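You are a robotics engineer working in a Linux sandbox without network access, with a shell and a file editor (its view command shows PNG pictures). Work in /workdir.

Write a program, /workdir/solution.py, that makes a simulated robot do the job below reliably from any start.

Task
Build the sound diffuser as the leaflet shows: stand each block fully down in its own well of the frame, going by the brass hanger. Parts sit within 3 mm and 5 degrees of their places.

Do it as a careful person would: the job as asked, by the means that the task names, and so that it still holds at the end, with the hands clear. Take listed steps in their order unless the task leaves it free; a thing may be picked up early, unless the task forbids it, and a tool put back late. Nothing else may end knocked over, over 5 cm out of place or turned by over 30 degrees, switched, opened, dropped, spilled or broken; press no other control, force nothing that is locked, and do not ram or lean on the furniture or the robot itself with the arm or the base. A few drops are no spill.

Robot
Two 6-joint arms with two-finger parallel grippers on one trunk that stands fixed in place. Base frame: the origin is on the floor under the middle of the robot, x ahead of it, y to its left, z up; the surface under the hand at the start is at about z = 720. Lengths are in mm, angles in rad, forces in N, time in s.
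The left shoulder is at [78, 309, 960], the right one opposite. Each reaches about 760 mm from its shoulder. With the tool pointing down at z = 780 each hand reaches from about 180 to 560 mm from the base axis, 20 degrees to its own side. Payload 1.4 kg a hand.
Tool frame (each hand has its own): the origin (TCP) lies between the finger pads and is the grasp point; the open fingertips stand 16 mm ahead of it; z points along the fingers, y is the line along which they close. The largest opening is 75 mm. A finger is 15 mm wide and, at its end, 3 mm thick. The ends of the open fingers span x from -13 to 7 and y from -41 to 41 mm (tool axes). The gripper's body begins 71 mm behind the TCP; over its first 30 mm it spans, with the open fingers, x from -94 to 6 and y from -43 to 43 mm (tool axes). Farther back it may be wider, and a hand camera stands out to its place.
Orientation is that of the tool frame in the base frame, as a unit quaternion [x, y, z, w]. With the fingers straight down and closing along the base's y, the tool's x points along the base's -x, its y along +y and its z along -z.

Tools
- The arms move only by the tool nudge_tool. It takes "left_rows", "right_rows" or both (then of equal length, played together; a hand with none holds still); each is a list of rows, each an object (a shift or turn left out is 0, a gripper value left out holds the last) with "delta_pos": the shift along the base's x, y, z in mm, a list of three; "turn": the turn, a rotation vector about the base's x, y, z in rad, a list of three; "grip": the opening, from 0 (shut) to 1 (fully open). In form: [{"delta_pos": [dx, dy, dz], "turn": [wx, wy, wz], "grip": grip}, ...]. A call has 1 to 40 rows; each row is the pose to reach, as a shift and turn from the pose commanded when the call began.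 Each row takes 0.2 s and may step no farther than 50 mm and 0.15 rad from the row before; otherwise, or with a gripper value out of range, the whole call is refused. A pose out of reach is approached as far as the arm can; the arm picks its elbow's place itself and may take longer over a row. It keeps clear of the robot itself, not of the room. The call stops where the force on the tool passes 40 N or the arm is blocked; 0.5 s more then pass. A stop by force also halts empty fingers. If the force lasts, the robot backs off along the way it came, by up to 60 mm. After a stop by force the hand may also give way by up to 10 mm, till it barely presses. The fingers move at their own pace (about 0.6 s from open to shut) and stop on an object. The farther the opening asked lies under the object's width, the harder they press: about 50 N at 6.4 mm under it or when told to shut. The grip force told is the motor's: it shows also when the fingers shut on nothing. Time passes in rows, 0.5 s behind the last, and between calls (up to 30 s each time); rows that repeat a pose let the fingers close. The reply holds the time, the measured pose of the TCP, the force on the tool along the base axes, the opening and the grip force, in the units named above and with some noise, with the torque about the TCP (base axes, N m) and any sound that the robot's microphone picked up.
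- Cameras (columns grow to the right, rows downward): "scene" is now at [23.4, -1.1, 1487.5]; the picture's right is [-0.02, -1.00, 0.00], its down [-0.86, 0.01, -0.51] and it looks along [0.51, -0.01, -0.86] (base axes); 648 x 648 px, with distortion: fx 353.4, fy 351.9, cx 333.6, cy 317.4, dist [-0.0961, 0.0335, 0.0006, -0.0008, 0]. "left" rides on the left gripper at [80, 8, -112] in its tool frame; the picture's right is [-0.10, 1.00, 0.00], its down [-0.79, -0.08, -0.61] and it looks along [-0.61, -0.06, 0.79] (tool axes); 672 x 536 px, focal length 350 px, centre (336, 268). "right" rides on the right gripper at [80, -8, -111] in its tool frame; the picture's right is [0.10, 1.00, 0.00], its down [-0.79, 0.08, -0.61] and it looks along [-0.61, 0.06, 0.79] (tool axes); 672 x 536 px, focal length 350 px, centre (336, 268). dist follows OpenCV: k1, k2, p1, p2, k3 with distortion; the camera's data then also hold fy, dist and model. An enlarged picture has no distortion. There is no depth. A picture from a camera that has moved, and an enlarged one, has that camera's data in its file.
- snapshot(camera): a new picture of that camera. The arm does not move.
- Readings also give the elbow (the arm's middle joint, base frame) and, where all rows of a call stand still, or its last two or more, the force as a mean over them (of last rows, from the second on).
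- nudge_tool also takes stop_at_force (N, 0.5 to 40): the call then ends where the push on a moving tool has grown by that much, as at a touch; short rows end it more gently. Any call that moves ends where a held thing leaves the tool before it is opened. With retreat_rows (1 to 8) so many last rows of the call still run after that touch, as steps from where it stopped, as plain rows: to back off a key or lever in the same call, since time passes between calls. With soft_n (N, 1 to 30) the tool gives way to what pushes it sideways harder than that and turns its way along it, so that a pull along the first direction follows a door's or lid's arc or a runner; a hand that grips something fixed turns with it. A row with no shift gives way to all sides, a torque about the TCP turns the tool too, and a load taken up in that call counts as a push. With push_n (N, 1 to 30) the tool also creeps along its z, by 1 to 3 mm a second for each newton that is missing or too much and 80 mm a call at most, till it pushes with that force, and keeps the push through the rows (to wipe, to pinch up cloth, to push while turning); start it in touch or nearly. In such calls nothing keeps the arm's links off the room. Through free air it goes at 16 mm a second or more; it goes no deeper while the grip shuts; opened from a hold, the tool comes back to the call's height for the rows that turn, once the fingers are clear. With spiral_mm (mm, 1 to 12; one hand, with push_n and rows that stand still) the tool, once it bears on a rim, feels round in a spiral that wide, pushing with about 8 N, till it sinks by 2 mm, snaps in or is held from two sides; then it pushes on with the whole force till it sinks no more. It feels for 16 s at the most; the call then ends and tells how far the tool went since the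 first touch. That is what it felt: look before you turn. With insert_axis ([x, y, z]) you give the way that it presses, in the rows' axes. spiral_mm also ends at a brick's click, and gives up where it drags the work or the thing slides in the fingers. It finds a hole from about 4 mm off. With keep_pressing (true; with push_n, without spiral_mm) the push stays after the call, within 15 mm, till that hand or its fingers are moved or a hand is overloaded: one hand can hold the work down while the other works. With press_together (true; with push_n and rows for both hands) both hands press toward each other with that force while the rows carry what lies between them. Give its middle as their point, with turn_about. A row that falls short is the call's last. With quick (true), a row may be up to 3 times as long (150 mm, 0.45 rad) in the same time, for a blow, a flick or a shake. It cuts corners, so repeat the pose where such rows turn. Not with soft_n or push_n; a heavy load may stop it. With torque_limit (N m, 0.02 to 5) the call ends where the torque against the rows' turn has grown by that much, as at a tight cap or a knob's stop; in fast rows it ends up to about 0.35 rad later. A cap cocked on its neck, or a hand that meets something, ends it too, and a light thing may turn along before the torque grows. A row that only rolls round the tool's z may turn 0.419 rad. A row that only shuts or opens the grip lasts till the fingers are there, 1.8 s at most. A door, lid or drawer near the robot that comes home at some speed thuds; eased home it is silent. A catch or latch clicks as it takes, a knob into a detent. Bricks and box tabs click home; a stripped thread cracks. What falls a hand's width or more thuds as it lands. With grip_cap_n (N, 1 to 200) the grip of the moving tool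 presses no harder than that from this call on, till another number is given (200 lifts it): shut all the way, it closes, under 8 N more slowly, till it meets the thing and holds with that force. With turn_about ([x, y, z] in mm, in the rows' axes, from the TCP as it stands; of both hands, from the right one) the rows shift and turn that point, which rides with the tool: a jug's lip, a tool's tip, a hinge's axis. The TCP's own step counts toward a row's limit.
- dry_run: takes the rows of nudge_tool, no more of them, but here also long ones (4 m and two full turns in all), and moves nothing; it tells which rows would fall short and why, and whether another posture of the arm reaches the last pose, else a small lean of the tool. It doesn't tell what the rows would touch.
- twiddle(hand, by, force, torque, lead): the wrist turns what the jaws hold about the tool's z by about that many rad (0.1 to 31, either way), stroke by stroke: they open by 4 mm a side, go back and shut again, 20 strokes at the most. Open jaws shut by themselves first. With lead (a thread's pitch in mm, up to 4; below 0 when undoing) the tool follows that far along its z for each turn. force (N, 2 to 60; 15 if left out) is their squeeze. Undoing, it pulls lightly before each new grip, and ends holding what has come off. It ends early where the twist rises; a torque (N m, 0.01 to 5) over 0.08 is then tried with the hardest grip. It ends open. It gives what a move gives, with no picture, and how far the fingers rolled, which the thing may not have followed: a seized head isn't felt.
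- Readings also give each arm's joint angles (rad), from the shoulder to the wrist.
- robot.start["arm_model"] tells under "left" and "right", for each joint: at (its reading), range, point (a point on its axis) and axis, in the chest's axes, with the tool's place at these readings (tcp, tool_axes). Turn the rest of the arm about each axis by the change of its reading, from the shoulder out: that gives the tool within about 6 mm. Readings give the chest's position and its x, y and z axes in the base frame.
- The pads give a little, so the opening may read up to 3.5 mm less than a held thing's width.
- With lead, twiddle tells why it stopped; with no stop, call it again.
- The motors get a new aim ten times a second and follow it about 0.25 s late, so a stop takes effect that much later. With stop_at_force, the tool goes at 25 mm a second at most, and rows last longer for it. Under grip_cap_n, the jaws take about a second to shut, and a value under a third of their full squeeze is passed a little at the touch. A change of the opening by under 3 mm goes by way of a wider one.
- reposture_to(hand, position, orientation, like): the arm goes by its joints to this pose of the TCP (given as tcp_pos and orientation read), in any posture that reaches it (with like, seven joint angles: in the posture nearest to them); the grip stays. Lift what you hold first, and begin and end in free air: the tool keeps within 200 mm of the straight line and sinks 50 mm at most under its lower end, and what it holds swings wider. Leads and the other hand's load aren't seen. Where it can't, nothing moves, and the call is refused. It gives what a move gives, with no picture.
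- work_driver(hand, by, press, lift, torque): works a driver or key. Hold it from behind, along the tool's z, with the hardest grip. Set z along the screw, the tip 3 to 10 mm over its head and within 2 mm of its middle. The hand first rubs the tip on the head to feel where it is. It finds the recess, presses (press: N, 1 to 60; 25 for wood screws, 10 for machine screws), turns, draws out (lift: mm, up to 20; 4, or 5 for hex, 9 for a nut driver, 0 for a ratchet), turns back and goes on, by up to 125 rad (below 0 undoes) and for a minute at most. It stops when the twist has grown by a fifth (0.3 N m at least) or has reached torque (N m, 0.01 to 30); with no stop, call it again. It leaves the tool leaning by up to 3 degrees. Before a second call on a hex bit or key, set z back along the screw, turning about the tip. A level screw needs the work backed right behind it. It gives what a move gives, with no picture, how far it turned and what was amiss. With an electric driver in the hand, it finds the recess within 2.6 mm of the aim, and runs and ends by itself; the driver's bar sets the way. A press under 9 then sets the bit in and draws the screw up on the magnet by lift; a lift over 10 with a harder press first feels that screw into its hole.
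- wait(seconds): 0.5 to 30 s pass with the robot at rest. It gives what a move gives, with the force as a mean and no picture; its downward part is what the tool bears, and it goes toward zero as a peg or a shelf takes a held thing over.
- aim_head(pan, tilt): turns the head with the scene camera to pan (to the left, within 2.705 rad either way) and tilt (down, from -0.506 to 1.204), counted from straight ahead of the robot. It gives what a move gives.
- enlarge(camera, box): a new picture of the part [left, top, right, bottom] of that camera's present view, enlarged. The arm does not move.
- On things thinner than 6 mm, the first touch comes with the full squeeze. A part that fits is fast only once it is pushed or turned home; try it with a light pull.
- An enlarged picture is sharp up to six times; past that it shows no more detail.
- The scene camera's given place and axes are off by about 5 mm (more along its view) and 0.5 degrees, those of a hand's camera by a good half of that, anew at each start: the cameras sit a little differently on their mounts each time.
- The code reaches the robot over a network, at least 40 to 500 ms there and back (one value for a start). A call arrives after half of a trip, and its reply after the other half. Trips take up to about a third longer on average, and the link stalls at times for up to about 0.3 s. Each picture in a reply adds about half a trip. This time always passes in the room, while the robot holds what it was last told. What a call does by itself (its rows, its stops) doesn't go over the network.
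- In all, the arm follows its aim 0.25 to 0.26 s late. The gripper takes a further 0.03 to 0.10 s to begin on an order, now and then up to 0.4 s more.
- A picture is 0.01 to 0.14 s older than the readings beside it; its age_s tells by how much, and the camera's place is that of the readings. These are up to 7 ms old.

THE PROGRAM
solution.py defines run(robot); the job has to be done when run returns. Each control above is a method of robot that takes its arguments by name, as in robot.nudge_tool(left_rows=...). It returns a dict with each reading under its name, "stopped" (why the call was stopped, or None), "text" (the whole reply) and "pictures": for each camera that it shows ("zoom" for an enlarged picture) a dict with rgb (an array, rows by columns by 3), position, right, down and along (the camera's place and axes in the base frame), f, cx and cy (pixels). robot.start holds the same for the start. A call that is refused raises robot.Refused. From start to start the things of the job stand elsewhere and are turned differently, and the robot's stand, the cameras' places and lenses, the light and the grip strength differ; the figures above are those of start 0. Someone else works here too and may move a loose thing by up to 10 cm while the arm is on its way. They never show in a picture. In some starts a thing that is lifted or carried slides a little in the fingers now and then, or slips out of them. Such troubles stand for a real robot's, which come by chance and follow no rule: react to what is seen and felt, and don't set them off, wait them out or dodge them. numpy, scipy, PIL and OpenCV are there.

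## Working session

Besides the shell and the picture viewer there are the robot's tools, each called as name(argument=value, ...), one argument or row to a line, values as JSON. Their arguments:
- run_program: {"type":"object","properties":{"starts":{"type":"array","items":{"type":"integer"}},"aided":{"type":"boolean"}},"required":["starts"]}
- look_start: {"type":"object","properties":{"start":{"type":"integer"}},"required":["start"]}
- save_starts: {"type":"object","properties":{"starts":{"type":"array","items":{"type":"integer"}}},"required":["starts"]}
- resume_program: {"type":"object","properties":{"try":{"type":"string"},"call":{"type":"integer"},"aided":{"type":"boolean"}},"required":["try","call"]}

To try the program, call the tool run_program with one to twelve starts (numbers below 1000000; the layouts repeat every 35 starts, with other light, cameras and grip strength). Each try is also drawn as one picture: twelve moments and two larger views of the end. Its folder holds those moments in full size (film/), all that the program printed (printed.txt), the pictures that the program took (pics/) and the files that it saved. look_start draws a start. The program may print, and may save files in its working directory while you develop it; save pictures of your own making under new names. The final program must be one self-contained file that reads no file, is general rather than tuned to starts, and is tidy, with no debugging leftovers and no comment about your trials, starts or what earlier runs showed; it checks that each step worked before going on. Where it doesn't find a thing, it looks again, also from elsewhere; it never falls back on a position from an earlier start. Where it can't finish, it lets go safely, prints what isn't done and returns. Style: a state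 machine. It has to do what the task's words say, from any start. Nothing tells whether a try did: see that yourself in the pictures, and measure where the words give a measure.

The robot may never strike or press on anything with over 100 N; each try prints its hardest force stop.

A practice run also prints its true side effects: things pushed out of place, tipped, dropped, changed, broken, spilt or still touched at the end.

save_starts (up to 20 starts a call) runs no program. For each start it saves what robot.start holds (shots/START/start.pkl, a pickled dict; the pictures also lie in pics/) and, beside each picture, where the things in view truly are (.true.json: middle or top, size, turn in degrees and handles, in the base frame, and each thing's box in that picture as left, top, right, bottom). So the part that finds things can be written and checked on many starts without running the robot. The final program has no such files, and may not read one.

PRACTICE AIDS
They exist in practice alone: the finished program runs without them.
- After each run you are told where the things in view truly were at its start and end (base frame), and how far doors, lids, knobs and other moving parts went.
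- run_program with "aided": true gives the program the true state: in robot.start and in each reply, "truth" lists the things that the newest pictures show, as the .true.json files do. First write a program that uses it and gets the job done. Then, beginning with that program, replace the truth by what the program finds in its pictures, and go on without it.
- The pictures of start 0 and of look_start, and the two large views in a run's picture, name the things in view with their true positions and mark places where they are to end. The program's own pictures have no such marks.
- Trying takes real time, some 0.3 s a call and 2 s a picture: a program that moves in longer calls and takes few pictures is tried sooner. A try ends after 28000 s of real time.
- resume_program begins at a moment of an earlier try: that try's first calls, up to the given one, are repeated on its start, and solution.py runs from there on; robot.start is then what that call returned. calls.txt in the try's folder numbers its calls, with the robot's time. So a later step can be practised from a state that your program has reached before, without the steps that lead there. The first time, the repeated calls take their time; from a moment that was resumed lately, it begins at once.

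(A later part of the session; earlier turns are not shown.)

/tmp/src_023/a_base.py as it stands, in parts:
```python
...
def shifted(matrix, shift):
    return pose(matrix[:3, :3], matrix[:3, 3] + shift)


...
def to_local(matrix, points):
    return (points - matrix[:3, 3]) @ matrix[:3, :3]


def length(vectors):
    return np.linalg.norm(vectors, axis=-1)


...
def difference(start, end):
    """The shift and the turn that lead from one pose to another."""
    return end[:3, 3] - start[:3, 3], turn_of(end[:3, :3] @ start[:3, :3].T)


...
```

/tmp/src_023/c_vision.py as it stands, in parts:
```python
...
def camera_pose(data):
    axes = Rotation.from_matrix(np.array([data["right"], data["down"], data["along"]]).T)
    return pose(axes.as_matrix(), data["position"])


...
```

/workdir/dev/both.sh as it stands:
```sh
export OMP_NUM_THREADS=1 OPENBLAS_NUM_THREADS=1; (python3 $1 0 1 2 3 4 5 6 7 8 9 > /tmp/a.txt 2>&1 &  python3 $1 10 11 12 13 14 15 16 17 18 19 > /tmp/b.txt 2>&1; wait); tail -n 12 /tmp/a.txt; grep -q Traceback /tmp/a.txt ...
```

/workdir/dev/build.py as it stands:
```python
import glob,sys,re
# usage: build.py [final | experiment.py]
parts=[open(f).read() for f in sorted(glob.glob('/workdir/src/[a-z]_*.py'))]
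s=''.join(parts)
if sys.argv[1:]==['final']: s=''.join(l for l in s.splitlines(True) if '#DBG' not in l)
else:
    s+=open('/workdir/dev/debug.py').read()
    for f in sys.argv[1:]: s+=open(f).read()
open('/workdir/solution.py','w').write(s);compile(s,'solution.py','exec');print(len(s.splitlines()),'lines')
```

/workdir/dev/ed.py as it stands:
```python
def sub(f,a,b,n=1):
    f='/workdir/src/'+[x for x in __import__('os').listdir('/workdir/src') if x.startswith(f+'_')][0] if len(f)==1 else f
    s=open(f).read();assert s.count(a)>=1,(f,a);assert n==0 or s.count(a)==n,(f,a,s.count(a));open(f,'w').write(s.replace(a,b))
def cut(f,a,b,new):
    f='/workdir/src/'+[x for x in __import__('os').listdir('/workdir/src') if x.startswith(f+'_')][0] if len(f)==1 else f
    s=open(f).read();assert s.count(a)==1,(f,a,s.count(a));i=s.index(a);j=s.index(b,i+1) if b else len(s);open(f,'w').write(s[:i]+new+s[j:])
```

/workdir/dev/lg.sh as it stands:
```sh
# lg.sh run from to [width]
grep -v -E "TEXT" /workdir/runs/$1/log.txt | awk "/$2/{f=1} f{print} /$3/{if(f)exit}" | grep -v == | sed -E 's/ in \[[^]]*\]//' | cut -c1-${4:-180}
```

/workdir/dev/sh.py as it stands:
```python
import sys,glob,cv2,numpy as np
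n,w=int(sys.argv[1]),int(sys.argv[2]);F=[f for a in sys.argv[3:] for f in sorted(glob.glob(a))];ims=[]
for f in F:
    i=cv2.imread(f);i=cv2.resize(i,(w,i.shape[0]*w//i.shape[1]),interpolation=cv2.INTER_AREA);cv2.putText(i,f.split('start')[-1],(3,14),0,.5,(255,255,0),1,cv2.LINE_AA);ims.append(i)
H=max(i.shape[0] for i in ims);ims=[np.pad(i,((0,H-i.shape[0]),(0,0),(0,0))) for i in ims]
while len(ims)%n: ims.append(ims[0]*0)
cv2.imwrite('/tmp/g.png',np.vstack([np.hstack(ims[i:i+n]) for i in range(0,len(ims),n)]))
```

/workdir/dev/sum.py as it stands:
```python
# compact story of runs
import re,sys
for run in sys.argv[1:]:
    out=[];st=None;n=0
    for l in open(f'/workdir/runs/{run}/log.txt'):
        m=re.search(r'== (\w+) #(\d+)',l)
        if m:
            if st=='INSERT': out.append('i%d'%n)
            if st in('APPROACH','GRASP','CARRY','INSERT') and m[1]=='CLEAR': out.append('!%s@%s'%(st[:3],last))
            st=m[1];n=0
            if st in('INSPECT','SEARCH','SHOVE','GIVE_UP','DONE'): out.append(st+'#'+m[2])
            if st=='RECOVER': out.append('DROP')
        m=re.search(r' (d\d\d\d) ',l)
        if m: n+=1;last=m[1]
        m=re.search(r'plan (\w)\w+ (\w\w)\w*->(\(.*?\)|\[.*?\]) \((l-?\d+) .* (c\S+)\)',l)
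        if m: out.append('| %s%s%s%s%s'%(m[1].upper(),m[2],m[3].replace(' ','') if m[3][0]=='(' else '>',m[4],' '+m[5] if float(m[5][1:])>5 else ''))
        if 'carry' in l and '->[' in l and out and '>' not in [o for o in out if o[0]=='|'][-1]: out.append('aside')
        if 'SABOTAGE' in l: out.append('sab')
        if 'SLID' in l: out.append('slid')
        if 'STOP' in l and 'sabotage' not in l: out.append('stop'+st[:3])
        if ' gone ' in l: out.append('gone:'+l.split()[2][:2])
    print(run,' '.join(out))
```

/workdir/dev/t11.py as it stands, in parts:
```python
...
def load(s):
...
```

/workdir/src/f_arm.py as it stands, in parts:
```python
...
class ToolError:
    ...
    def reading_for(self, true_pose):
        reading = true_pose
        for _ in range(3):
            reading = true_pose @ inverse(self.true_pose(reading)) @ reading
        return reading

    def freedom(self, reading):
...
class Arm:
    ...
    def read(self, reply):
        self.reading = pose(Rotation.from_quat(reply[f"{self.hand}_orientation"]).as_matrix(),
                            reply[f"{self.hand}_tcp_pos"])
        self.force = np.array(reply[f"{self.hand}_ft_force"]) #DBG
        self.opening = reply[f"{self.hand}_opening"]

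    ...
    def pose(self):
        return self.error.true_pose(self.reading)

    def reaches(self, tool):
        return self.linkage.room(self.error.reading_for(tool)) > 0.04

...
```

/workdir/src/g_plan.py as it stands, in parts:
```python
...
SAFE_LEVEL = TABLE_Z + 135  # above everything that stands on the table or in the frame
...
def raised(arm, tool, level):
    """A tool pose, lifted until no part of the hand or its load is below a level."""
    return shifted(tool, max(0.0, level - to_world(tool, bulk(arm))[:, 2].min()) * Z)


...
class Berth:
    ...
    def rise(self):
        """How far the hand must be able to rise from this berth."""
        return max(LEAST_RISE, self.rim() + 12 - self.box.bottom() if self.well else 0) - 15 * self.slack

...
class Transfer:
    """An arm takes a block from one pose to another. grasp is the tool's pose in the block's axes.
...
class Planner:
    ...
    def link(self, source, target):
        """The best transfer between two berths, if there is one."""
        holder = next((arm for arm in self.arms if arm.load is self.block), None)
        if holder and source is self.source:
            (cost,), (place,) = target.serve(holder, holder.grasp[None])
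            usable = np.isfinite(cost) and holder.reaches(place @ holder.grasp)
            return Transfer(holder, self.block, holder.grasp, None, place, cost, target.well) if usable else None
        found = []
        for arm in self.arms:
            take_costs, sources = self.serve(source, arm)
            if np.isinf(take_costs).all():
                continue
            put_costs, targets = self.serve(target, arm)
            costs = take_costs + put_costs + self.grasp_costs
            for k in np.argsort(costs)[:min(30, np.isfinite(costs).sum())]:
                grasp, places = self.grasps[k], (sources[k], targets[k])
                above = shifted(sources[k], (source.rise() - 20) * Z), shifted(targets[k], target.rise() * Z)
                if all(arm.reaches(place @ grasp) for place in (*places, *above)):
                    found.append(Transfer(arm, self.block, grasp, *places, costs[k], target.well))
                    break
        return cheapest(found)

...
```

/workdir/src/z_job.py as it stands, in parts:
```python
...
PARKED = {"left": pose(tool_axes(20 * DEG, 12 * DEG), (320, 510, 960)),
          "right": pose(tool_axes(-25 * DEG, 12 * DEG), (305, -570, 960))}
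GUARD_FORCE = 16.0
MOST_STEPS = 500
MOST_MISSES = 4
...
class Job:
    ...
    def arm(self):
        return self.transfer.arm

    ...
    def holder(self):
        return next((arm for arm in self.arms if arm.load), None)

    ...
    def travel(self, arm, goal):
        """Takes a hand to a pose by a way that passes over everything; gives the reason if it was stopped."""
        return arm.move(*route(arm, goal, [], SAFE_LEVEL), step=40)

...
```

```bash
cd /workdir && python3 dev/sum.py 025_start{114,191,253,44,123,108,144,49}; python3 dev/c4.py 025 2>&1 | cut -c1-220; cp -r src /tmp/src_025
```

```text
025_start114 | Lbr(0,1)l35 | Lbr(0,1)l35 i4 | Rbr(-1,-1)l35 | Rbr(-1,-1)l40 i4 | Rye(1,0)l40 slid aside stopCAR DROP INSPECT#96 | Rye(1,0)l45 i4 | Rye(0,-1)l50 i6 | Rye(-1,1)l60 c8.0 i4 | Rbl(1,-1)l35 i7 | Lbl(0,0)l50 i4 | Rre(1,1)l50 i6 | Lre(-1,0)l40 i4
025_start191 | Rbr(0,1)l35 | Rbr(0,1)l35 !APP@d005 INSPECT#25 | Rbr(0,1)l35 i4 | Rbr(-1,-1)l15 !APP@d020 INSPECT#67 | Rbr(-1,-1)l15 i3 | Rye(1,0)l40 i6 | Rye(0,-1)l35 slid i4 | Lye(-1,1)l35 | Lye(-1,1)l35 i5 | Rbl(1,-1)l40 slid i8 | Lbl>l25 stopSET | Rbl(0,0)l35 i3 | Rre(1,1)l50 i4 | Lre(-1,0)l50 slid i5
025_start253 | Rbr(0,1)l30 | Rbr(0,1)l30 !APP@d006 gone:br | Rbr(0,1)l30 i6 | Rbr(-1,-1)l15 i3 | Rye(-1,1)l40 i3 | Rye(1,0)l45 slid i4 | Rye(0,-1)l40 i5 | Rbl(0,0)l25 i4 | Lbl>l20 | Lbl>l15 | Rbl(1,-1)l10 slid i5 | Rre(1,1)l35 i5 | Lre(-1,0)l50 i3
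025_start44 | Lbr(0,1)l35 | Lbr(0,1)l35 i4 | Rbr(-1,-1)l35 | Rbr(-1,-1)l35 i4 | Rye(1,0)l40 i4 | Rye(0,-1)l50 slid !CAR@d041 i2 !INS@d045 i2 !INS@d049 i2 !INS@d053 gone:re gone:bl i2 !INS@d057 aside stopSET INSPECT#177 INSPECT#184 | Rye(0,-1)l25 i4 | Lye(-1,1)l35 i4 | Rbl(1,-1)l40 i3 gone:re | Lbl(0,0)l50 slid i3 | Lre(1,1)l50 i4 | Rre(-1,0)l25 i4
025_start123 | Lbr(0,1)l45 | Lbr(0,1)l45 i3 | Rbr(-1,-1)l25 | Rbr(-1,-1)l25 i4 | Rye(1,0)l50 i4 | Rye(0,-1)l35 i4 | Lye(-1,1)l35 i6 | Rre>l15 c6.7 stopSET | Rbl(1,-1)l50 i3 | Lbl>l20 c5.8 stopSET | Rbl(0,0)l45 i3 | Lre(1,1)l55 c6.2 i4 | Rre(-1,0)l35 slid i4
025_start108 | Rbr(0,1)l45 | Rbr(0,1)l45 i4 | Rbr(-1,-1)l30 i3 | Rye(-1,1)l50 c5.2 i4 | Lye>l20 | Lye>l15 slid | Rye(1,0)l35 i4 | Lye(0,-1)l50 slid i1 slid i3 slid i5 i4 | Rbl(0,0)l40 i4 | Lbl>l25 | Rbl(1,-1)l25 i3 | Rre(1,1)l45 slid i4 | Lre(-1,0)l55 c5.8 i4
025_start144 | Lbr(0,1)l40 | Lbr(0,1)l40 i4 | Rbr(-1,-1)l20 | Rbr(-1,-1)l20 i3 | Rye(1,0)l45 slid i4 | Rye(0,-1)l45 stopINS i3 i4 | Lye(-1,1)l35 i4 | Rbl(1,-1)l45 slid slid i3 i4 | Lbl>l20 c5.3 slid | Rbl(0,0)l40 i3 | Lre(1,1)l55 c5.3 i4 | Rre(-1,0)l30 i5
025_start49 | Rbr(0,1)l20 | Rbr(0,1)l20 i4 | Rbr(-1,-1)l5 !APP@d016 gone:br | Rbr(-1,-1)l5 i4 | Rye(1,0)l30 i5 | Rye(0,-1)l50 i5 | Lbl>l30 c5.3 | Lbl>l30 c5.2 | Lye(-1,1)l40 slid i1 i4 | Rbl(1,-1)l30 i3 | Rbl(0,0)l20 slid i3 i4 | Rre(1,1)l40 slid i4 | Lre>l55 c5.5 | Rre(-1,0)l15 i4
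0 0.6 10 [10.81 12.91 24.04]
0.6 0.7 9 [2.96 5.48 7.45]
0.7 0.75 8 [2.23 3.27 3.7 ]
0.75 0.8 16 [2.07 2.6  2.98]
0.8 0.85 14 [1.77 2.28 2.89]
0.85 0.9 23 [1.77 2.76 3.26]
0.9 1 61 [1.38 2.3  5.43]
1 1.2 169 [1.23 2.13 3.75]
1.2 1.5 66 [1.   2.08 4.78]
1.5 3 52 [1.13 2.28 3.35]
025_start44 45 INSERT [0.38 1.24 0.27 1.29 1.72 0.3 ] [-6.39 -4.41 -8.72] [-2.2 -1.   0.6] [ 1.   0.9  7.2  0.5 -1.1  0.2]
025_start44 49 INSERT [0.38 1.23 0.32 1.29 1.72 0.3 ] [-11.    -5.76 -20.59] [ 2.1  0.2 -2. ] [-6.5 -2.4 -0.3 -0.4  0.6  0.1]
025_start44 53 INSERT [0.38 1.26 0.24 1.31 1.72 0.3 ] [-9.33 -5.66 -3.97] [-1.6 -0.6  0.8] [ 0.7  0.7  5.1  0.5 -1.   0.1]
```

View /workdir/runs/025_start108/film.png

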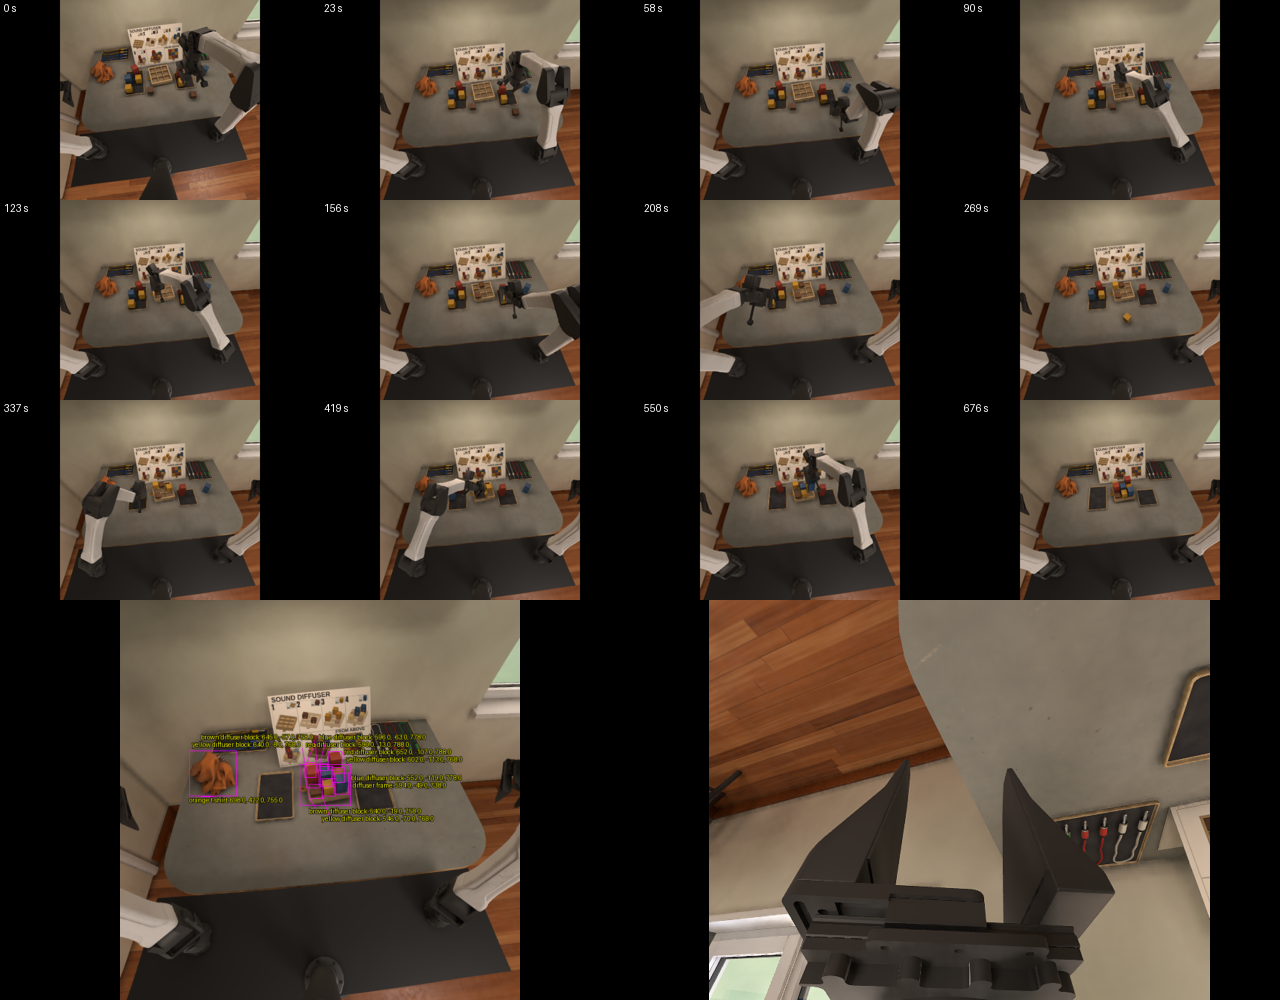

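```bash
cd /workdir && bash dev/lg.sh 025_start44 d036 d064 230
```

```text
 169 d036 s2.1 wo100 *ye100 br95 ERR [0.6 1.4 0.0] t0
 174 d037 [] [552.5 -47.7 738.0] 1111 wo98 ye95w br100w ye100 br100w ye100 re100 bl98 re100 bl100
 174 plan right yellow->(0, -1) (l50 d20.0 x0.0 dr0 c3.2)
 183 d038 s1.5 *ye100 bl99 ERR [-2.2 0.5 -0.5] t0
 186 d039 s0.6 *ye100 bl99 ERR [-2.6 0.4 0.0] t0
 191 at grasp [0.7 -0.8 -0.6 -0.2 -0.2 0.2]
 195 d040 s1.0 bl100 *ye98 G [-0.5 -0.2 8.5 48.9] ERR [-0.8 0.4 1.5] t0
 195 carry right yellow->(0, -1) (l49 d21.5 x-0.5 dr0 c1.5)
 200 slid? -0.39 27.02 (44, 5)
 200 SLID [4.0 0.5 -30.0 1.0 -22.3 -0.4]
 200 d041 s0.7 *wo49 ye71 br97 re100 *ye100 G [10.6 0.1 37.3 26.6] foot [13.9 4.0 44.1] rot [1.3 -22.6 0.4] Fz-3 ERR [0.4 0.9 0.8] t26
 206 d042 [] [552.5 -47.7 738.0] 1260 wo98 ye95w br100w ye90 br100w ye100 re100 bl98 re100 bl100
 206 carry right yellow->(0, -1) (l27 d-7.3 x10.6 dr0 c1.7)
 214 slid? 52.35 5.32 (51, 6)
 214 d043 s0.9 *wo100 ye100 br96 re100 *ye93 G [11.2 0.0 37.3 24.8] foot [-16.1 -4.4 102.3] rot [0.8 -2.0 0.9] Fz0 ERR [2.1 0.8 0.3] t4
 219 d044 s3.5 *wo100 ye96 br95 *ye98 G [11.2 0.0 37.3 24.8] foot [-11.2 -3.1 54.0] rot [-0.4 0.7 0.5] Fz1 ERR [2.3 0.7 1.0] t2
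 221 d045 s0.0 *wo14 ye13 br6 *ye93 G [11.3 0.0 37.3 24.7] foot [2.5 1.4 61.6] rot [0.5 -1.1 0.2] Fz0 ERR [-11.0 -5.3 -8.4] t5
 228 d046 [] [552.5 -47.7 738.0] 1259 wo98 ye95w br100w ye91 br100w ye100 re100 bl100 re100 bl100
 228 carry right yellow->(0, -1) (l25 d-7.3 x11.3 dr0 c3.3)
 236 d047 s0.8 *wo100 ye100 br95 ye100 re99 *ye96 G [11.3 0.0 37.3 24.7] foot [20.8 -8.2 94.8] rot [0.7 0.3 0.7] Fz-2 ERR [1.6 -0.1 0.8] t2
 240 d048 s3.8 *wo100 ye100 br90 br100 *ye100 G [11.3 0.0 37.3 24.7] foot [-13.6 -3.4 50.9] rot [-0.3 1.1 0.5] Fz0 ERR [2.0 0.3 0.9] t1
 242 d049 s0.0 *wo5 ye1 br4 *ye94 G [11.4 0.1 37.2 24.7] foot [-6.9 -2.8 53.8] rot [-0.4 0.5 0.0] Fz-2 ERR [-15.5 -7.0 -20.2] t5
 249 d050 [] [552.5 -47.7 738.0] 1261 wo98 ye95w br100w ye9 br100w ye100 re100 bl100 re100 bl100
 249 carry right yellow->(0, -1) (l25 d-7.2 x11.4 dr0 c4.8)
 258 d051 s1.0 *wo100 ye100 br97 ye100 re100 *ye99 G [11.5 0.1 37.2 24.7] foot [-25.0 -6.0 100.0] rot [1.1 -0.9 1.2] Fz1 ERR [1.6 -0.0 1.0] t3
 262 d052 s2.9 *wo100 ye100 br93 br100 *ye100 G [11.5 0.1 37.2 24.6] foot [-10.2 -3.4 49.3] rot [-0.2 0.7 0.3] Fz1 ERR [2.2 0.3 0.3] t1
 264 d053 s0.0 *wo11 ye25 br14 *ye96 G [11.5 0.1 37.2 24.6] foot [2.1 1.2 59.4] rot [0.4 -1.1 0.2] Fz0 ERR [-12.4 -6.5 -3.6] t3
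 270 gone red None 0.13 110
 270 gone blue None 0.12 102
 270 found red [491.6 -250.5 778.7] 31.83 None 0.90
 270 found blue [525.1 -305.9 765.6] 14.26 None 0.88
 270 d054 [] [552.5 -47.7 738.0] 1259 wo98 ye95w br100w ye95 br100w ye100 re100 bl100 re100 bl100
 270 carry right yellow->(0, -1) (l25 d-7.2 x11.5 dr0 c6.3)
 284 slid? 51.14 5.01 (49, 8)
 284 d055 s1.0 *wo100 ye100 br94 br100 ye100 re100 *ye93 G [11.6 0.1 37.3 24.6] foot [14.3 -9.9 103.9] rot [0.5 0.2 0.9] Fz-1 ERR [1.0 0.4 0.9] t1
 289 d056 s3.3 *wo99 ye100 br93 br100 *ye100 G [11.6 0.1 37.2 24.6] foot [-12.9 -3.6 51.5] rot [-0.1 1.0 0.3] Fz1 ERR [1.7 1.0 0.5] t1
 291 d057 s0.0 *wo12 ye25 br9 *ye96 G [11.6 0.1 37.2 24.6] foot [-0.4 1.1 57.6] rot [0.6 -0.8 0.4] Fz0 ERR [-11.7 -5.6 -5.4] t3
 298 d058 [] [552.5 -47.7 738.0] 1258 wo98 ye95w br100w ye64 br100w ye100 re100 bl100 re100 bl100
 298 carry right yellow->[ 360. -120.  750.] (l25 d-7.2 x11.6 dr0 c0.1)
 304 d059 s1.1 *wo94 br92 br92 ye100 re94 re100 *ye98 G [11.7 0.1 37.2 24.5] ERR [0.3 -1.9 0.4] t0
 308 STOP right 7 stopped in row 7 (right hand): the force on the tool changed by as much as was asked; the  [-0.7 -0.7 3.3] 43.90
 308 release -18.79 [-0.7 -0.7 3.3]
 315 d060 [] [552.5 -47.7 738.0] 1133 wo98 ye95w br100w ye99 br100w ye100 re100 bl100 re100 bl100
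 320 d061 s1.0 *wo97 br86 ye100 br96 ye100 re99 re100 bl98
 320 d062 s0.2 *wo97 br100 re100 bl100
 332 d063 s1.4 *wo90 ye90 br91 br93 ye98 re91 bl95 re96 bl96
 332 d064 s0.2 *wo97 ye100 br95 br96 ye100 re100 re96 bl99
```

```bash
cd /workdir && bash dev/lg.sh 025_start191 d003 d010 230;  bash dev/lg.sh 025_start191 d019 d025 230
```

```text
  30 d003 s1.5 *wo98 br98 ye100 ye100 ye89 bl96 re100 re100 bl100
  36 d004 s2.1 *wo100 br100 ye98 br100 ye100 bl100 re93 re99 bl99
  43 plan right brown->(0, 1) (l35 d8.0 x0.0 dr0 c2.1)
  48 d005 s1.7 wo100 ye100 *br60 re100 bl100 ERR [1.9 -1.3 1.4] t0
  53 d006 [] [573.3 -85.3 738.0] 978 wo100 br95 ye98 ye98 br98 ye100 bl96 re99 re100 bl100
  59 d007 s1.6 *wo99 ye98 br98 re100 bl100
  59 d008 s0.2 *wo100 ye100 br100 re100 bl93
  64 plan right brown->(0, 1) (l35 d8.0 x0.0 dr0 c2.2)
  76 d009 s0.8 wo99 *br98 ye100 ye100 bl87 re100 ERR [-1.1 0.7 0.6] t0
  80 d010 s1.1 wo95 *br94 ye98 ye98 bl97 re100 ERR [-0.6 1.0 0.4] t0
 121 d019 s1.1 wo100 ye100 *br100 re100 bl100 ERR [2.1 -1.3 1.0] t0
 125 d020 s0.8 ye100 *br60 re98 bl100 ERR [2.1 -2.0 0.7] t0
 130 d021 [] [573.2 -85.3 738.0] 1077 wo98 br100w ye100 ye98 br96 ye100 bl93 re99 re99 bl100
 136 d022 s0.9 *wo96 br93 ye98 br100 re100 bl100
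 136 d023 s0.3 *wo93 ye100 br100 re100 bl96
 141 plan right brown->(-1, -1) (l15 d8.0 x0.0 dr0 c1.5)
 151 d024 s1.0 wo98 ye100 *br100 re100 bl100 ERR [1.2 -1.2 0.6] t0
 155 d025 s0.3 ye100 *br100 re68 bl97 ERR [0.9 -0.9 0.1] t0
```

```bash
cd /workdir && grep -n "WORK_AREA\|TABLE_WITH\|TRUNK" src/b_things.py src/d_robot.py src/e_scene.py src/c_vision.py | head; sed -n '/^class Scene/,$p' src/e_scene.py; ls runs | tr '\n' ' '
```

```text
src/b_things.py:72:WORK_AREA = Box(pose(position=(470, 0, TABLE_Z)), (620, 1400, 400))
src/b_things.py:73:TABLE_WITH_TRAYS = Box(WORK_AREA.pose, (900, 1600, 2 * TRAY_RIM))
src/b_things.py:74:TRUNK_FRONT = 165.0
src/b_things.py:75:TRUNK = Box(pose(position=(0, 0, 950)), (2 * TRUNK_FRONT, 900, 500))
src/e_scene.py:221:                if WORK_AREA.distance(point) < 0 and 300 < cv2.contourArea(contour) / picture.scale(point) ** 2 < 16000:
src/c_vision.py:57:        weights = lit * np.where(WORK_AREA.distance(self.on_plane(pixels, TABLE_Z)) < -100, 1, 0.05)
class Scene:
    """What is known of the frame and the blocks."""

    def __init__(self):
        self.frame = None
        self.blocks = []
        self.bare_spots = None

    @property
    def things(self):
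        return [self.frame] * (self.frame is not None) + self.blocks

    @property
    def seated(self):
        return [block for block in self.blocks if block.well]

    @property
    def loose(self):
        return [block for block in self.blocks if not block.well and not block.held]

    def besides(self, *some):
        return [thing for thing in self.things if thing not in some]

    def block_in(self, well):
        return next((block for block in self.blocks if block.well == well), None)

    def missing(self):
        return [colour for colour, count in BLOCK_COUNT.items()
                if sum(block.colour == colour for block in self.blocks) < count]

    def freedom_of(self, thing, scale=1.0):
        """How far a thing may be off its pose; the frame carries the blocks that stand in it."""
        if thing is self.frame:
            return [thing, *self.seated], scale * thing.freedom(1.2, 0.7 * DEG)
        return [thing], scale * thing.leeway()

    def move_frame(self, place):
        move = place @ inverse(self.frame.pose)
        for thing in (self.frame, *self.seated):
            thing.pose = move @ thing.pose

    def fit_frame(self, picture):
        """Settles the frame on the nearest edges and tells how well it suits them."""
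        fit = Fit([picture], self.things, [self.freedom_of(self.frame, 4)])
        fit.search([self.frame, *self.seated])
        fit.refine(things=[self.frame])
        seen = Evidence(picture, self.frame, self.things)
        return seen.share * seen.count / (seen.count + 10)

    def find_frame(self, picture):
        """Finds the frame where it was, or else anywhere; its turn is kept as near as may be to the old one."""
        known = self.frame and self.frame.pose
        if self.frame and self.fit_frame(picture) > 0.55:
            return True
        probe = Frame(pose(position=(TABLE_Z + FRAME_HEIGHT / 2) * Z))
        before = probe.pose if known is None else known
        self.frame = self.frame or Frame(before)
        wood = picture.shares["wood"] * picture.clear
        detail = blurred(np.abs(cv2.Laplacian(picture.rgb[..., 1], -1)) * cv2.erode(wood, disc(3)), 40)
        best = before, 0.4
        for _ in range(5):
            pixel = cv2.minMaxLoc(detail)[3]
            cv2.circle(detail, pixel, 110, 0, -1)
            middle = picture.on_plane(pixel, before[2, 3])
            places = [pose(turned(yaw * DEG * Z) @ before[:3, :3], middle) for yaw in range(-45, 45, 5)]
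            for place in sweep(picture, probe, [], places, 60, 3)[:2]:
                self.move_frame(place)
                share = self.fit_frame(picture)
                if share > best[1]:
                    best = self.frame.pose, share
            if best[1] > 0.7:
                break
        self.move_frame(best[0])
        if best[0] is before and known is None:
            self.frame = None
        return best[0] is not before

    def hanger_signs(self, picture):
        """For each side of the frame, how much of a hanger's place is in view and how much of that is brass."""
        brass = picture.shares["yellow"] + picture.shares["wood"] * (picture.rgb[..., 0] > 240)
        signs = []
        for turn in QUARTER_TURNS:
            points = to_world(self.frame.pose @ turn, HANGER)
            pixels = picture.project(points)
            seen = sample(picture.clear, pixels) > 0.99
            for thing in self.things:
                seen &= ~thing.hides(picture.centre, points, 2)
            signs.append((seen.mean(), sample(brass, pixels)[seen].sum() / (seen.sum() + 3)))
        return np.array(signs)

    def find_blocks(self, picture):
        """Keeps the blocks that the picture bears out or cannot show, and looks for the others."""
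        unseen = []
        for block in sorted(self.loose, key=lambda block: length(block.centre - picture.centre)):
            if Evidence(picture, block, self.things).count < 25:
                unseen.append(block)
                self.blocks.remove(block)
            elif not self.stays(picture, block):
                self.blocks.remove(block)
        self.add_blocks(picture)
        # The seated blocks come last, since a fallen one may hide them.
        self.blocks = [block for block in self.blocks if not block.well or self.stays(picture, block)]
        self.add_blocks(picture)
        for block in unseen:
            if block.colour in self.missing():
                self.blocks.append(block)

    def stays(self, picture, block):
        """Settles a block on the nearest edges, and tells whether it may still be there."""
        fit = Fit([picture], self.things, [self.freedom_of(block)])
        fit.refine(things=[block])
        seen = Evidence(picture, block, self.things)
        if seen.count >= 25 and seen.share <= (0.45 if block.well else 0.6): note("gone", block.colour, block.well, seen.share, seen.count) #DBG
        if block.well:
            fit.reset()
            return seen.count < 25 or seen.share > 0.45
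        return seen.share > 0.6 and not self.frame.well_of(block)

    def add_blocks(self, picture):
        for stances, enough in ((FLAT_STANCES, 0.8), (FLAT_STANCES, 0.8), (ALL_STANCES, 0.5)):
            for colour, pixel in self.unexplained(picture):
                block = Block(colour, np.eye(4))
                if colour in self.missing() and self.place([picture], block, pixel, stances, enough):
                    block.doubtful = not block.well and (stances is ALL_STANCES or not block.stands_on_table())
                    self.blocks.append(block)

    def refit(self, pictures, block):
        """Settles a block by several pictures, and gives it another stance if that suits them better."""
        Fit(pictures, self.things, [self.freedom_of(block, 2)]).refine(things=[block])
        self.place(pictures, block, pictures[0].project(block.centre), ALL_STANCES, self.suits(pictures, block) + 0.02)

    def unexplained(self, picture):
        """The colour and the middle of each patch that could be a missing block, the nearest first."""
        scale = picture.focal / length(self.frame.centre - picture.centre)
        patches = []
        for colour in self.missing():
            known = picture.cover([block.corners() for block in self.blocks if block.colour == colour], 2)
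            mask = (picture.shares[colour] * picture.clear > 0.5) & ~known
            for contour in blobs(mask, 2 * scale, 4 * scale):
                pixel = contour[:, 0].mean(axis=0)
                point = picture.on_plane(pixel, TABLE_Z + 30)
                if WORK_AREA.distance(point) < 0 and 300 < cv2.contourArea(contour) / picture.scale(point) ** 2 < 16000:
                    patches.append((length(point - picture.centre), colour, pixel))
        return [patch[1:] for patch in sorted(patches, key=lambda patch: patch[0])]

    def place(self, pictures, block, pixel, stances, enough):
        """Gives a block the most suitable pose at a pixel of the first picture, if there is one that is good enough."""
        before = block.pose
        best = before, enough
        for place in self.trials(pictures, block, pixel, stances):
            best = max(best, (place, self.suits(pictures, block)), key=lambda entry: entry[1])
        block.pose = best[0]
        block.well = self.frame.well_of(block)
        if best[0] is not before: note("found", block.colour, block.centre, block.tilt() / DEG, block.well, best[1]) #DBG
        return best[0] is not before

    def trials(self, pictures, block, pixel, stances):
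        """Puts a block into each well, and in each stance on each support, at a pixel; yields each pose."""
        picture, frame, things = pictures[0], self.frame, [*self.besides(block), block]
        floors, over_frame = [TABLE_Z + TRAY_FLOOR / 2], picture.on_plane(pixel, frame.top() + 30) - 30 * Z
        if frame.distance(over_frame) < 20:
            floors += [frame.top() - WELL_DEPTH / 2, frame.top()]
            floors += sorted({round(other.top()) for other in self.seated if other.distance(over_frame) < 40})
        for well in WELLS:
            if length(frame.mouth(well)[:3, 3] - over_frame) < 60 and not self.block_in(well):
                block.pose = frame.seat(well, block.colour)
                yield block.pose
        for floor, rotations in itertools.product(floors, stances):
            places = [pose(turn, picture.on_plane(pixel, floor + np.abs(turn[2]) @ block.half)) for turn in rotations]
            tilted = rotations is TILTED
            for block.pose in sweep(picture, block, things, places, 16 if tilted else 40, 4)[:8 if tilted else 2]:
                if not tilted:
                    Fit(pictures, things, [self.freedom_of(block, 2)]).refine(things=[block])
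                    yield block.pose
                if stances is ALL_STANCES:
                    fit = Fit(pictures, things, [([block], block.freedom(8, 8 * DEG, 8, 8 * DEG))])
                    fit.search([block])
                    fit.refine(things=[block])
                    yield block.pose

    def suits(self, pictures, block):
        """How well a block's pose suits some pictures and the other things; the plainer stances are favoured."""
        seen = [Evidence(picture, block, self.things) for picture in pictures]
        plain = 0.12 * bool(self.frame.well_of(block)) - 0.03 * (block.tilt() > 2 * DEG) - 0.04 * (not block.is_flat())
        shares = sum(view.share * view.count for view in seen) / sum(view.count + 4 for view in seen)
        return shares + plain - 0.3 * self.cannot_be(block)

    def cannot_be(self, block):
        """Whether a block reaches into another thing, or floats."""
        others, well = self.besides(block), self.frame.well_of(block)
        if well:
            return self.block_in(well) in others
        core = to_world(block.pose, grid(*[(-0.7, 0, 0.7)] * 3) * block.half)
        sunk = to_local(self.frame.pose, core[self.frame.distance(core) < -2])
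        wells = np.round(sunk[:, :2] / WELL_PITCH)
        in_wood = (wells != wells[:1]).any() or (sunk[:, 2] < 0).any()
        in_block = any(thing.distance(core).min() < -2 for thing in others if thing is not self.frame)
        alone = all(thing.distance(block.surface(10)).min() > 10 for thing in others)
        return in_wood or in_block or alone and block.bottom() > TABLE_Z + TRAY_RIM + 5


def bare_spots(picture):
    """Points in front of the robot around which the picture shows nothing but table."""
    light = picture.rgb[..., 1]
    grey = picture.shares["grey"] * picture.clear > 0.5
    spots = grid(spaced(280, 520, 10), spaced(-500, 500, 10), [TABLE_Z])
    pixels = picture.project(spots)
    bare = grey & (light > 0.5 * np.percentile(sample(light, pixels), 60))
    room = cv2.distanceTransform(cv2.medianBlur(bare.astype(np.uint8), 5), cv2.DIST_L2, 5)
    return spots[sample(room, pixels) > 42 * picture.scale(spots)]
002_start0 003_start0 004_start0 005_start0 005_start1 005_start10 005_start13 005_start14 005_start17 005_start19 005_start2 005_start3 005_start4 005_start7 005_start9 006_start0 007_start0 007_start1 007_start3 008_start0 008_start3 009_start0 009_start1 010_start0 010_start1 011_start0 011_start1 011_start13 011_start14 011_start17 011_start18 011_start2 011_start3 011_start4 011_start5 011_start7 011_start9 012_start10 012_start11 012_start12 012_start13 012_start14 012_start15 012_start17 012_start18 012_start19 012_start5 012_start6 012_start8 013_start8 014_start8 015_start16 015_start35 015_start36 015_start37 015_start38 015_start39 015_start42 015_start43 015_start44 015_start46 015_start52 015_start53 016_start44 017_start44 017_start48 017_start51 017_start72 017_start73 017_start74 017_start77 017_start88 023_start109 023_start114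 023_start116 023_start147 023_start191 023_start253 023_start262 023_start263 024_start44 025_start108 025_start114 025_start123 025_start144 025_start191 025_start253 025_start44 025_start49 
```

```bash
cd /workdir && cat > /tmp/tb.py <<'EOF'
exec(open('/workdir/dev/util.py').read())
ims=[]
for s in (3,8,9,14):
    st=pickle.load(open(f'/workdir/shots/{s}/start.pkl','rb'));d=st['pictures']['scene']
    xs,ys=np.meshgrid(np.arange(900,100,-2.),np.arange(800,-800,-2.),indexing='ij')
    P=np.stack([xs,ys,np.full_like(xs,720)],-1).reshape(-1,3)
    L=to_local(camera_pose(d),P)
    K=np.array([[d['f'],0,d['cx']],[0,d.get('fy',d['f']),d['cy']],[0,0,1]])
    px=cv2.projectPoints(L,np.zeros(3),np.zeros(3),K,np.array(d['dist']))[0].reshape(*xs.shape,2).astype(np.float32)
    im=cv2.remap(np.asarray(d['rgb']),px[...,0],px[...,1],cv2.INTER_LINEAR)[...,::-1].copy()
    for (x,y),c in (((305,-570),(0,0,255)),((320,510),(0,0,255)),((400,-450),(0,255,0)),((400,400),(0,255,0))):
        cv2.circle(im,(int((800-y)/2),int((900-x)/2)),12,c,2)
    ims.append(im)
cv2.imwrite('/tmp/g.png',np.vstack([np.hstack(ims[:2]),np.hstack(ims[2:])]))
EOF
python3 /tmp/tb.py
```

```text
(no output)
```

View /tmp/g.png

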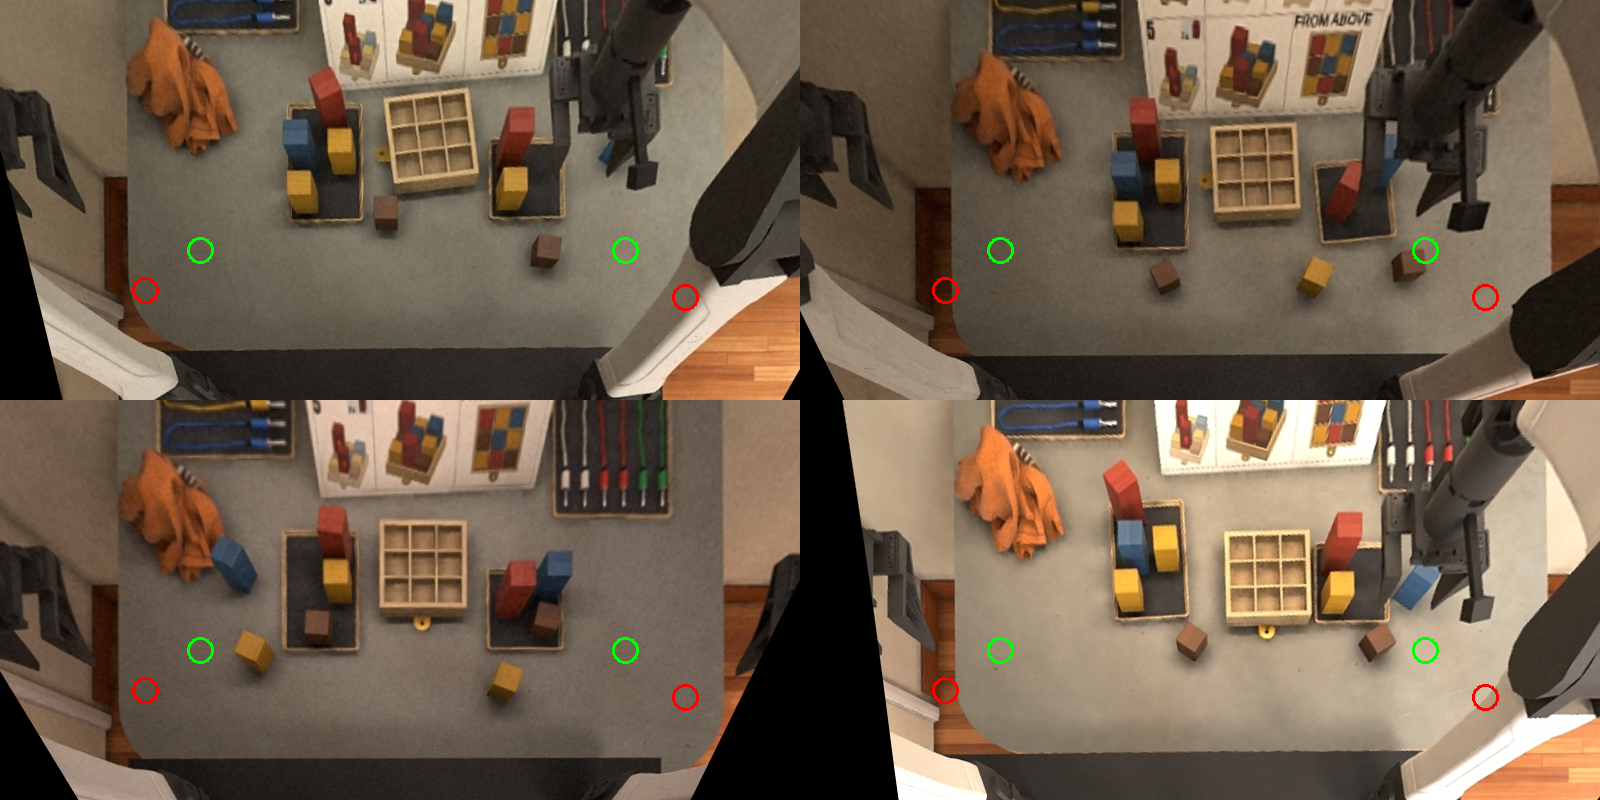

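```bash
cd /workdir && cat > /tmp/e3.py <<'EOF'
exec(open('/workdir/dev/ed.py').read())
sub('z','''GUARD_FORCE = 16.0
''','''WAITING = {"left": (370, 350, SAFE_LEVEL), "right": (380, -470, SAFE_LEVEL)}  # with a load: well over the table
GUARD_FORCE = 16.0
''')
sub('z','''        for _ in range(3):
            if length(difference(arm.pose, PARKED[arm.hand])[0]) > 30:
                self.travel(arm, PARKED[arm.hand])
''','''        goal = PARKED[arm.hand]
        if arm.load:
            goal = raised(arm, pose(goal[:3, :3], WAITING[arm.hand]), SAFE_LEVEL)
        for _ in range(3):
            if length(difference(arm.pose, goal)[0]) > 30:
                self.travel(arm, goal)
''')
sub('g','''            usable = np.isfinite(cost) and holder.reaches(place @ holder.grasp)
''','''            usable = np.isfinite(cost) and target.in_reach(holder, place @ holder.grasp)
''')
sub('g','''                grasp, places = self.grasps[k], (sources[k], targets[k])
                above = shifted(sources[k], (source.rise() - 20) * Z), shifted(targets[k], target.rise() * Z)
                if all(arm.reaches(place @ grasp) for place in (*places, *above)):
                    found.append(Transfer(arm, self.block, grasp, *places, costs[k], target.well))
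''','''                grasp = self.grasps[k]
                if source.in_reach(arm, sources[k] @ grasp) and target.in_reach(arm, targets[k] @ grasp):
                    found.append(Transfer(arm, self.block, grasp, sources[k], targets[k], costs[k], target.well))
''')
sub('g''' - 15 * self.slack

''',''' - 15 * self.slack

    def in_reach(self, arm, tool):
        return arm.reaches(tool) and arm.reaches(shifted(tool, self.rise() * Z))

''')
EOF
python3 /tmp/e3.py && python3 dev/build.py && bash dev/both.sh dev/t11.py > /tmp/t11_after3.txt; diff <(cut -d' ' -f3- /tmp/t11_after2.txt) <(cut -d' ' -f3- /tmp/t11_after3.txt); ls runs/025_start191 | head -20; python3 dev/sh.py 2 800 runs/025_start191/d005* runs/025_start191/d020*
```

```text
1,20d0
< brL(l40 d8 x0 c2.8) brR(l40 d8 x0 c2.8) yeR(l25 d20 x0 c0.3) yeR(l40 d20 x0 c1.3) yeL(l35 d20 x0 c0.9) blR(l25 d8 x0 c2.0) blL>(l15 d20 x0 c4.0) blR(l20 d8 x0 c1.5) reR(l35 d20 x0 c0.8) reL(l50 d20 x0 c3.5)
< brR(l20 d8 x0 c1.6) brR(l25 d8 x0 c1.7) yeR(l30 d20 x0 c0.5) yeR(l20 d20 x0 c0.1) yeR(l40 d20 x0 c1.3) blR(l30 d8 x0 c2.3) blL>(l10 d20 x0 c4.2) blR(l25 d8 x0 c1.6) reR(l40 d20 x0 c1.2) reL(l45 d8 x0 c3.4)
< brR(l15 d8 x0 c1.4) brR(l5 d8 x0 c1.3) yeR(l25 d20 x0 c0.3) yeR(l20 d20 x0 c0.2) yeR(l30 d20 x0 c0.5) blR(l25 d5 x0 c1.9) blL>(l20 d20 x0 c4.1) blR(l15 d8 x0 c1.4) reR(l30 d20 x0 c0.7) reR(l45 d20 x0 c1.9)
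< brR(l45 d8 x0 c3.3) brR(l30 d8 x0 c1.9) yeR(l50 d8 x-9 c5.0) yeL>(l20 d20 x0 c3.4) yeR(l35 d20 x0 c0.8) yeL(l50 d20 x-9 c4.4) blR(l40 d8 x0 c2.5) blL>(l25 d20 x0 c4.5) blR(l25 d8 x0 c1.6) reR(l45 d20 x-9 c2.6) reL(l55 d8 x0 c5.8)
< brL(l40 d8 x0 c2.4) brR(l20 d8 x0 c1.5) yeR(l45 d20 x0 c2.6) yeR(l45 d20 x0 c1.9) yeL(l30 d13 x0 c2.0) blR(l45 d8 x0 c3.1) blL>(l20 d20 x0 c5.1) blR(l40 d8 x0 c2.5) reL(l55 d20 x0 c4.9) reR(l30 d20 x0 c0.6)
< brR(l30 d8 x0 c1.8) brR(l30 d8 x-9 c2.5) yeR(l35 d20 x0 c0.9) yeR(l40 d13 x0 c2.1) yeL(l30 d20 x0 c0.6) blR(l30 d8 x0 c2.6) blL(l50 d8 x0 c4.4) reR(l45 d20 x0 c1.8) reL(l40 d20 x0 c1.8)
< brR(l25 d8 x0 c1.7) brL(l35 d8 x0 c2.1) yeR(l25 d20 x0 c0.4) yeR(l30 d20 x0 c0.6) yeL(l25 d13 x0 c1.2) blR(l25 d8 x0 c1.7) blL(l40 d8 x0 c2.5) reR(l40 d20 x0 c1.3) reL(l30 d20 x0 c0.8)
< brR(l25 d8 x0 c1.7) brR(l30 d5 x-9 c4.2) yeR(l30 d20 x0 c1.1) yeR(l40 d13 x0 c2.1) yeL(l40 d20 x0 c1.3) blR(l30 d8 x0 c2.3) blL>(l20 d20 x0 c4.3) blR(l25 d8 x0 c1.6) reR(l40 d20 x0 c1.2) reL>(l35 d20 x0 c3.4) reR(l15 d20 x0 c0.0)
< brR(l30 d8 x0 c1.9) brR(l15 d8 x0 c1.4) yeR(l40 d8 x0 c2.6) yeR(l45 d20 x0 c1.9) yeR(l40 d8 x0 c2.8) blR(l25 d8 x0 c1.6) blL>(l20 d20 x0 c4.0) blR(l10 d8 x0 c1.4) reR(l35 d20 x0 c0.9) reL(l50 d8 x0 c4.3)
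< brL(l35 d8 x0 c2.2) brR(l40 d5 x0 c4.2) yeR(l40 d20 x0 c1.4) yeR(l50 d20 x0 c2.9) yeL(l35 d20 x0 c1.1) blR(l35 d8 x0 c2.8) blL(l50 d8 x0 c4.2) reR(l50 d20 x0 c3.0) reL(l40 d20 x0 c1.4)
< brR(l25 d8 x0 c1.6) brR(l10 d8 x0 c1.4) yeR(l30 d8 x0 c2.0) yeR(l25 d20 x0 c0.3) yeR(l40 d13 x0 c2.3) blR(l15 d8 x0 c1.5) blL>(l15 d20 x0 c3.8) blR(l5 d8 x0 c1.3) reR(l25 d20 x0 c0.3) reL(l45 d8 x0 c3.0)
< brR(l25 d8 x0 c1.7) brR(l35 d8 x0 c2.2) yeR(l30 d20 x0 c0.6) yeR(l35 d20 x0 c0.9) yeL(l20 d20 x0 c0.4) blR(l25 d8 x0 c1.7) blL(l40 d8 x0 c2.8) reR(l40 d20 x0 c1.7) reL(l35 d20 x0 c0.9)
< brR(l20 d8 x0 c1.5) brR(l25 d8 x0 c1.6) yeR(l30 d20 x0 c0.6) yeR(l35 d20 x0 c1.0) yeL(l30 d13 x0 c1.5) blR(l30 d8 x0 c2.0) blL>(l20 d20 x0 c4.1) blR(l20 d8 x0 c1.5) reR(l35 d20 x0 c0.9) reL(l45 d20 x0 c2.6)
< brR(l25 d8 x0 c1.7) brR(l0 d8 x0 c2.0) yeR(l35 d20 x0 c0.9) yeR(l20 d20 x0 c0.1) yeR(l40 d20 x0 c1.4) blR(l35 d5 x0 c2.7) blL>(l10 d20 x0 c4.3) blR(l25 d8 x0 c1.8) reR(l40 d20 x0 c1.6) reL>(l35 d20 x0 c3.4) reR(l20 d20 x0 c0.1)
< brR(l20 d8 x0 c1.4) brR(l5 d8 x0 c1.2) yeR(l30 d20 x0 c0.5) yeR(l50 d20 x0 c3.7) blL>(l25 d20 x0 c5.2) yeL(l35 d13 x0 c2.7) blR(l25 d8 x0 c1.8) blR(l20 d8 x0 c1.5) reR(l35 d20 x0 c1.0) reL(l55 d20 x0 c5.2)
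< brR(l20 d8 x0 c1.5) brR(l5 d8 x0 c1.3) yeR(l25 d20 x0 c0.3) yeR(l25 d20 x0 c0.4) yeR(l40 d20 x0 c1.3) blR(l25 d5 x0 c1.9) blR(l50 d8 x0 c4.2) reR(l35 d20 x0 c0.8) reR(l50 d20 x0 c4.4)
< 
< brR(l45 d8 x0 c3.3) brR(l25 d8 x0 c1.8) yeR(l40 d20 x0 c1.2) yeR(l35 d20 x0 c1.0) yeR(l40 d20 x0 c1.2) blR(l35 d8 x0 c2.6) blL(l50 d8 x0 c4.1) reR(l45 d20 x0 c2.0) reR(l50 d20 x-9 c4.4)
< brL(l45 d8 x0 c3.0) brR(l30 d5 x-9 c4.2) yeR(l50 d20 x-9 c3.8) yeR(l35 d20 x0 c0.9) yeL(l35 d13 x0 c1.6) reR>(l15 d20 x0 c6.6) blR(l50 d8 x0 c4.1) blL>(l20 d20 x0 c5.7) blR(l45 d8 x0 c3.1) reL(l55 d20 x-9 c6.2) reR(l35 d20 x0 c1.0)
< brR(l25 d8 x0 c1.6) brR(l30 d5 x0 c2.1) yeR(l30 d20 x0 c0.6) yeR(l35 d20 x0 c0.9) yeL(l35 d20 x9 c5.5) blR(l30 d8 x0 c2.2) blL>(l35 d20 x0 c5.0) blR(l25 d8 x0 c1.6) reR(l40 d20 x0 c1.2) reL>(l30 d20 x0 c3.1) reR(l15 d20 x0 c0.0)
calls.txt
d001_survey.jpg
d002_look.jpg
d003_look.jpg
d004_look.jpg
d005_look.jpg
d006_survey.jpg
d007_look.jpg
d008_look.jpg
d009_look.jpg
d010_look.jpg
d011_look.jpg
d012_look.jpg
d013_look.jpg
d014_look.jpg
d015_look.jpg
d016_look.jpg
d017_look.jpg
d018_survey.jpg
d019_look.jpg  File "/tmp/e3.py", line 34
    ''')
    ^
SyntaxError: unterminated triple-quoted string literal (detected at line 34)
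cut: /tmp/t11_after3.txt: No such file or directory
```

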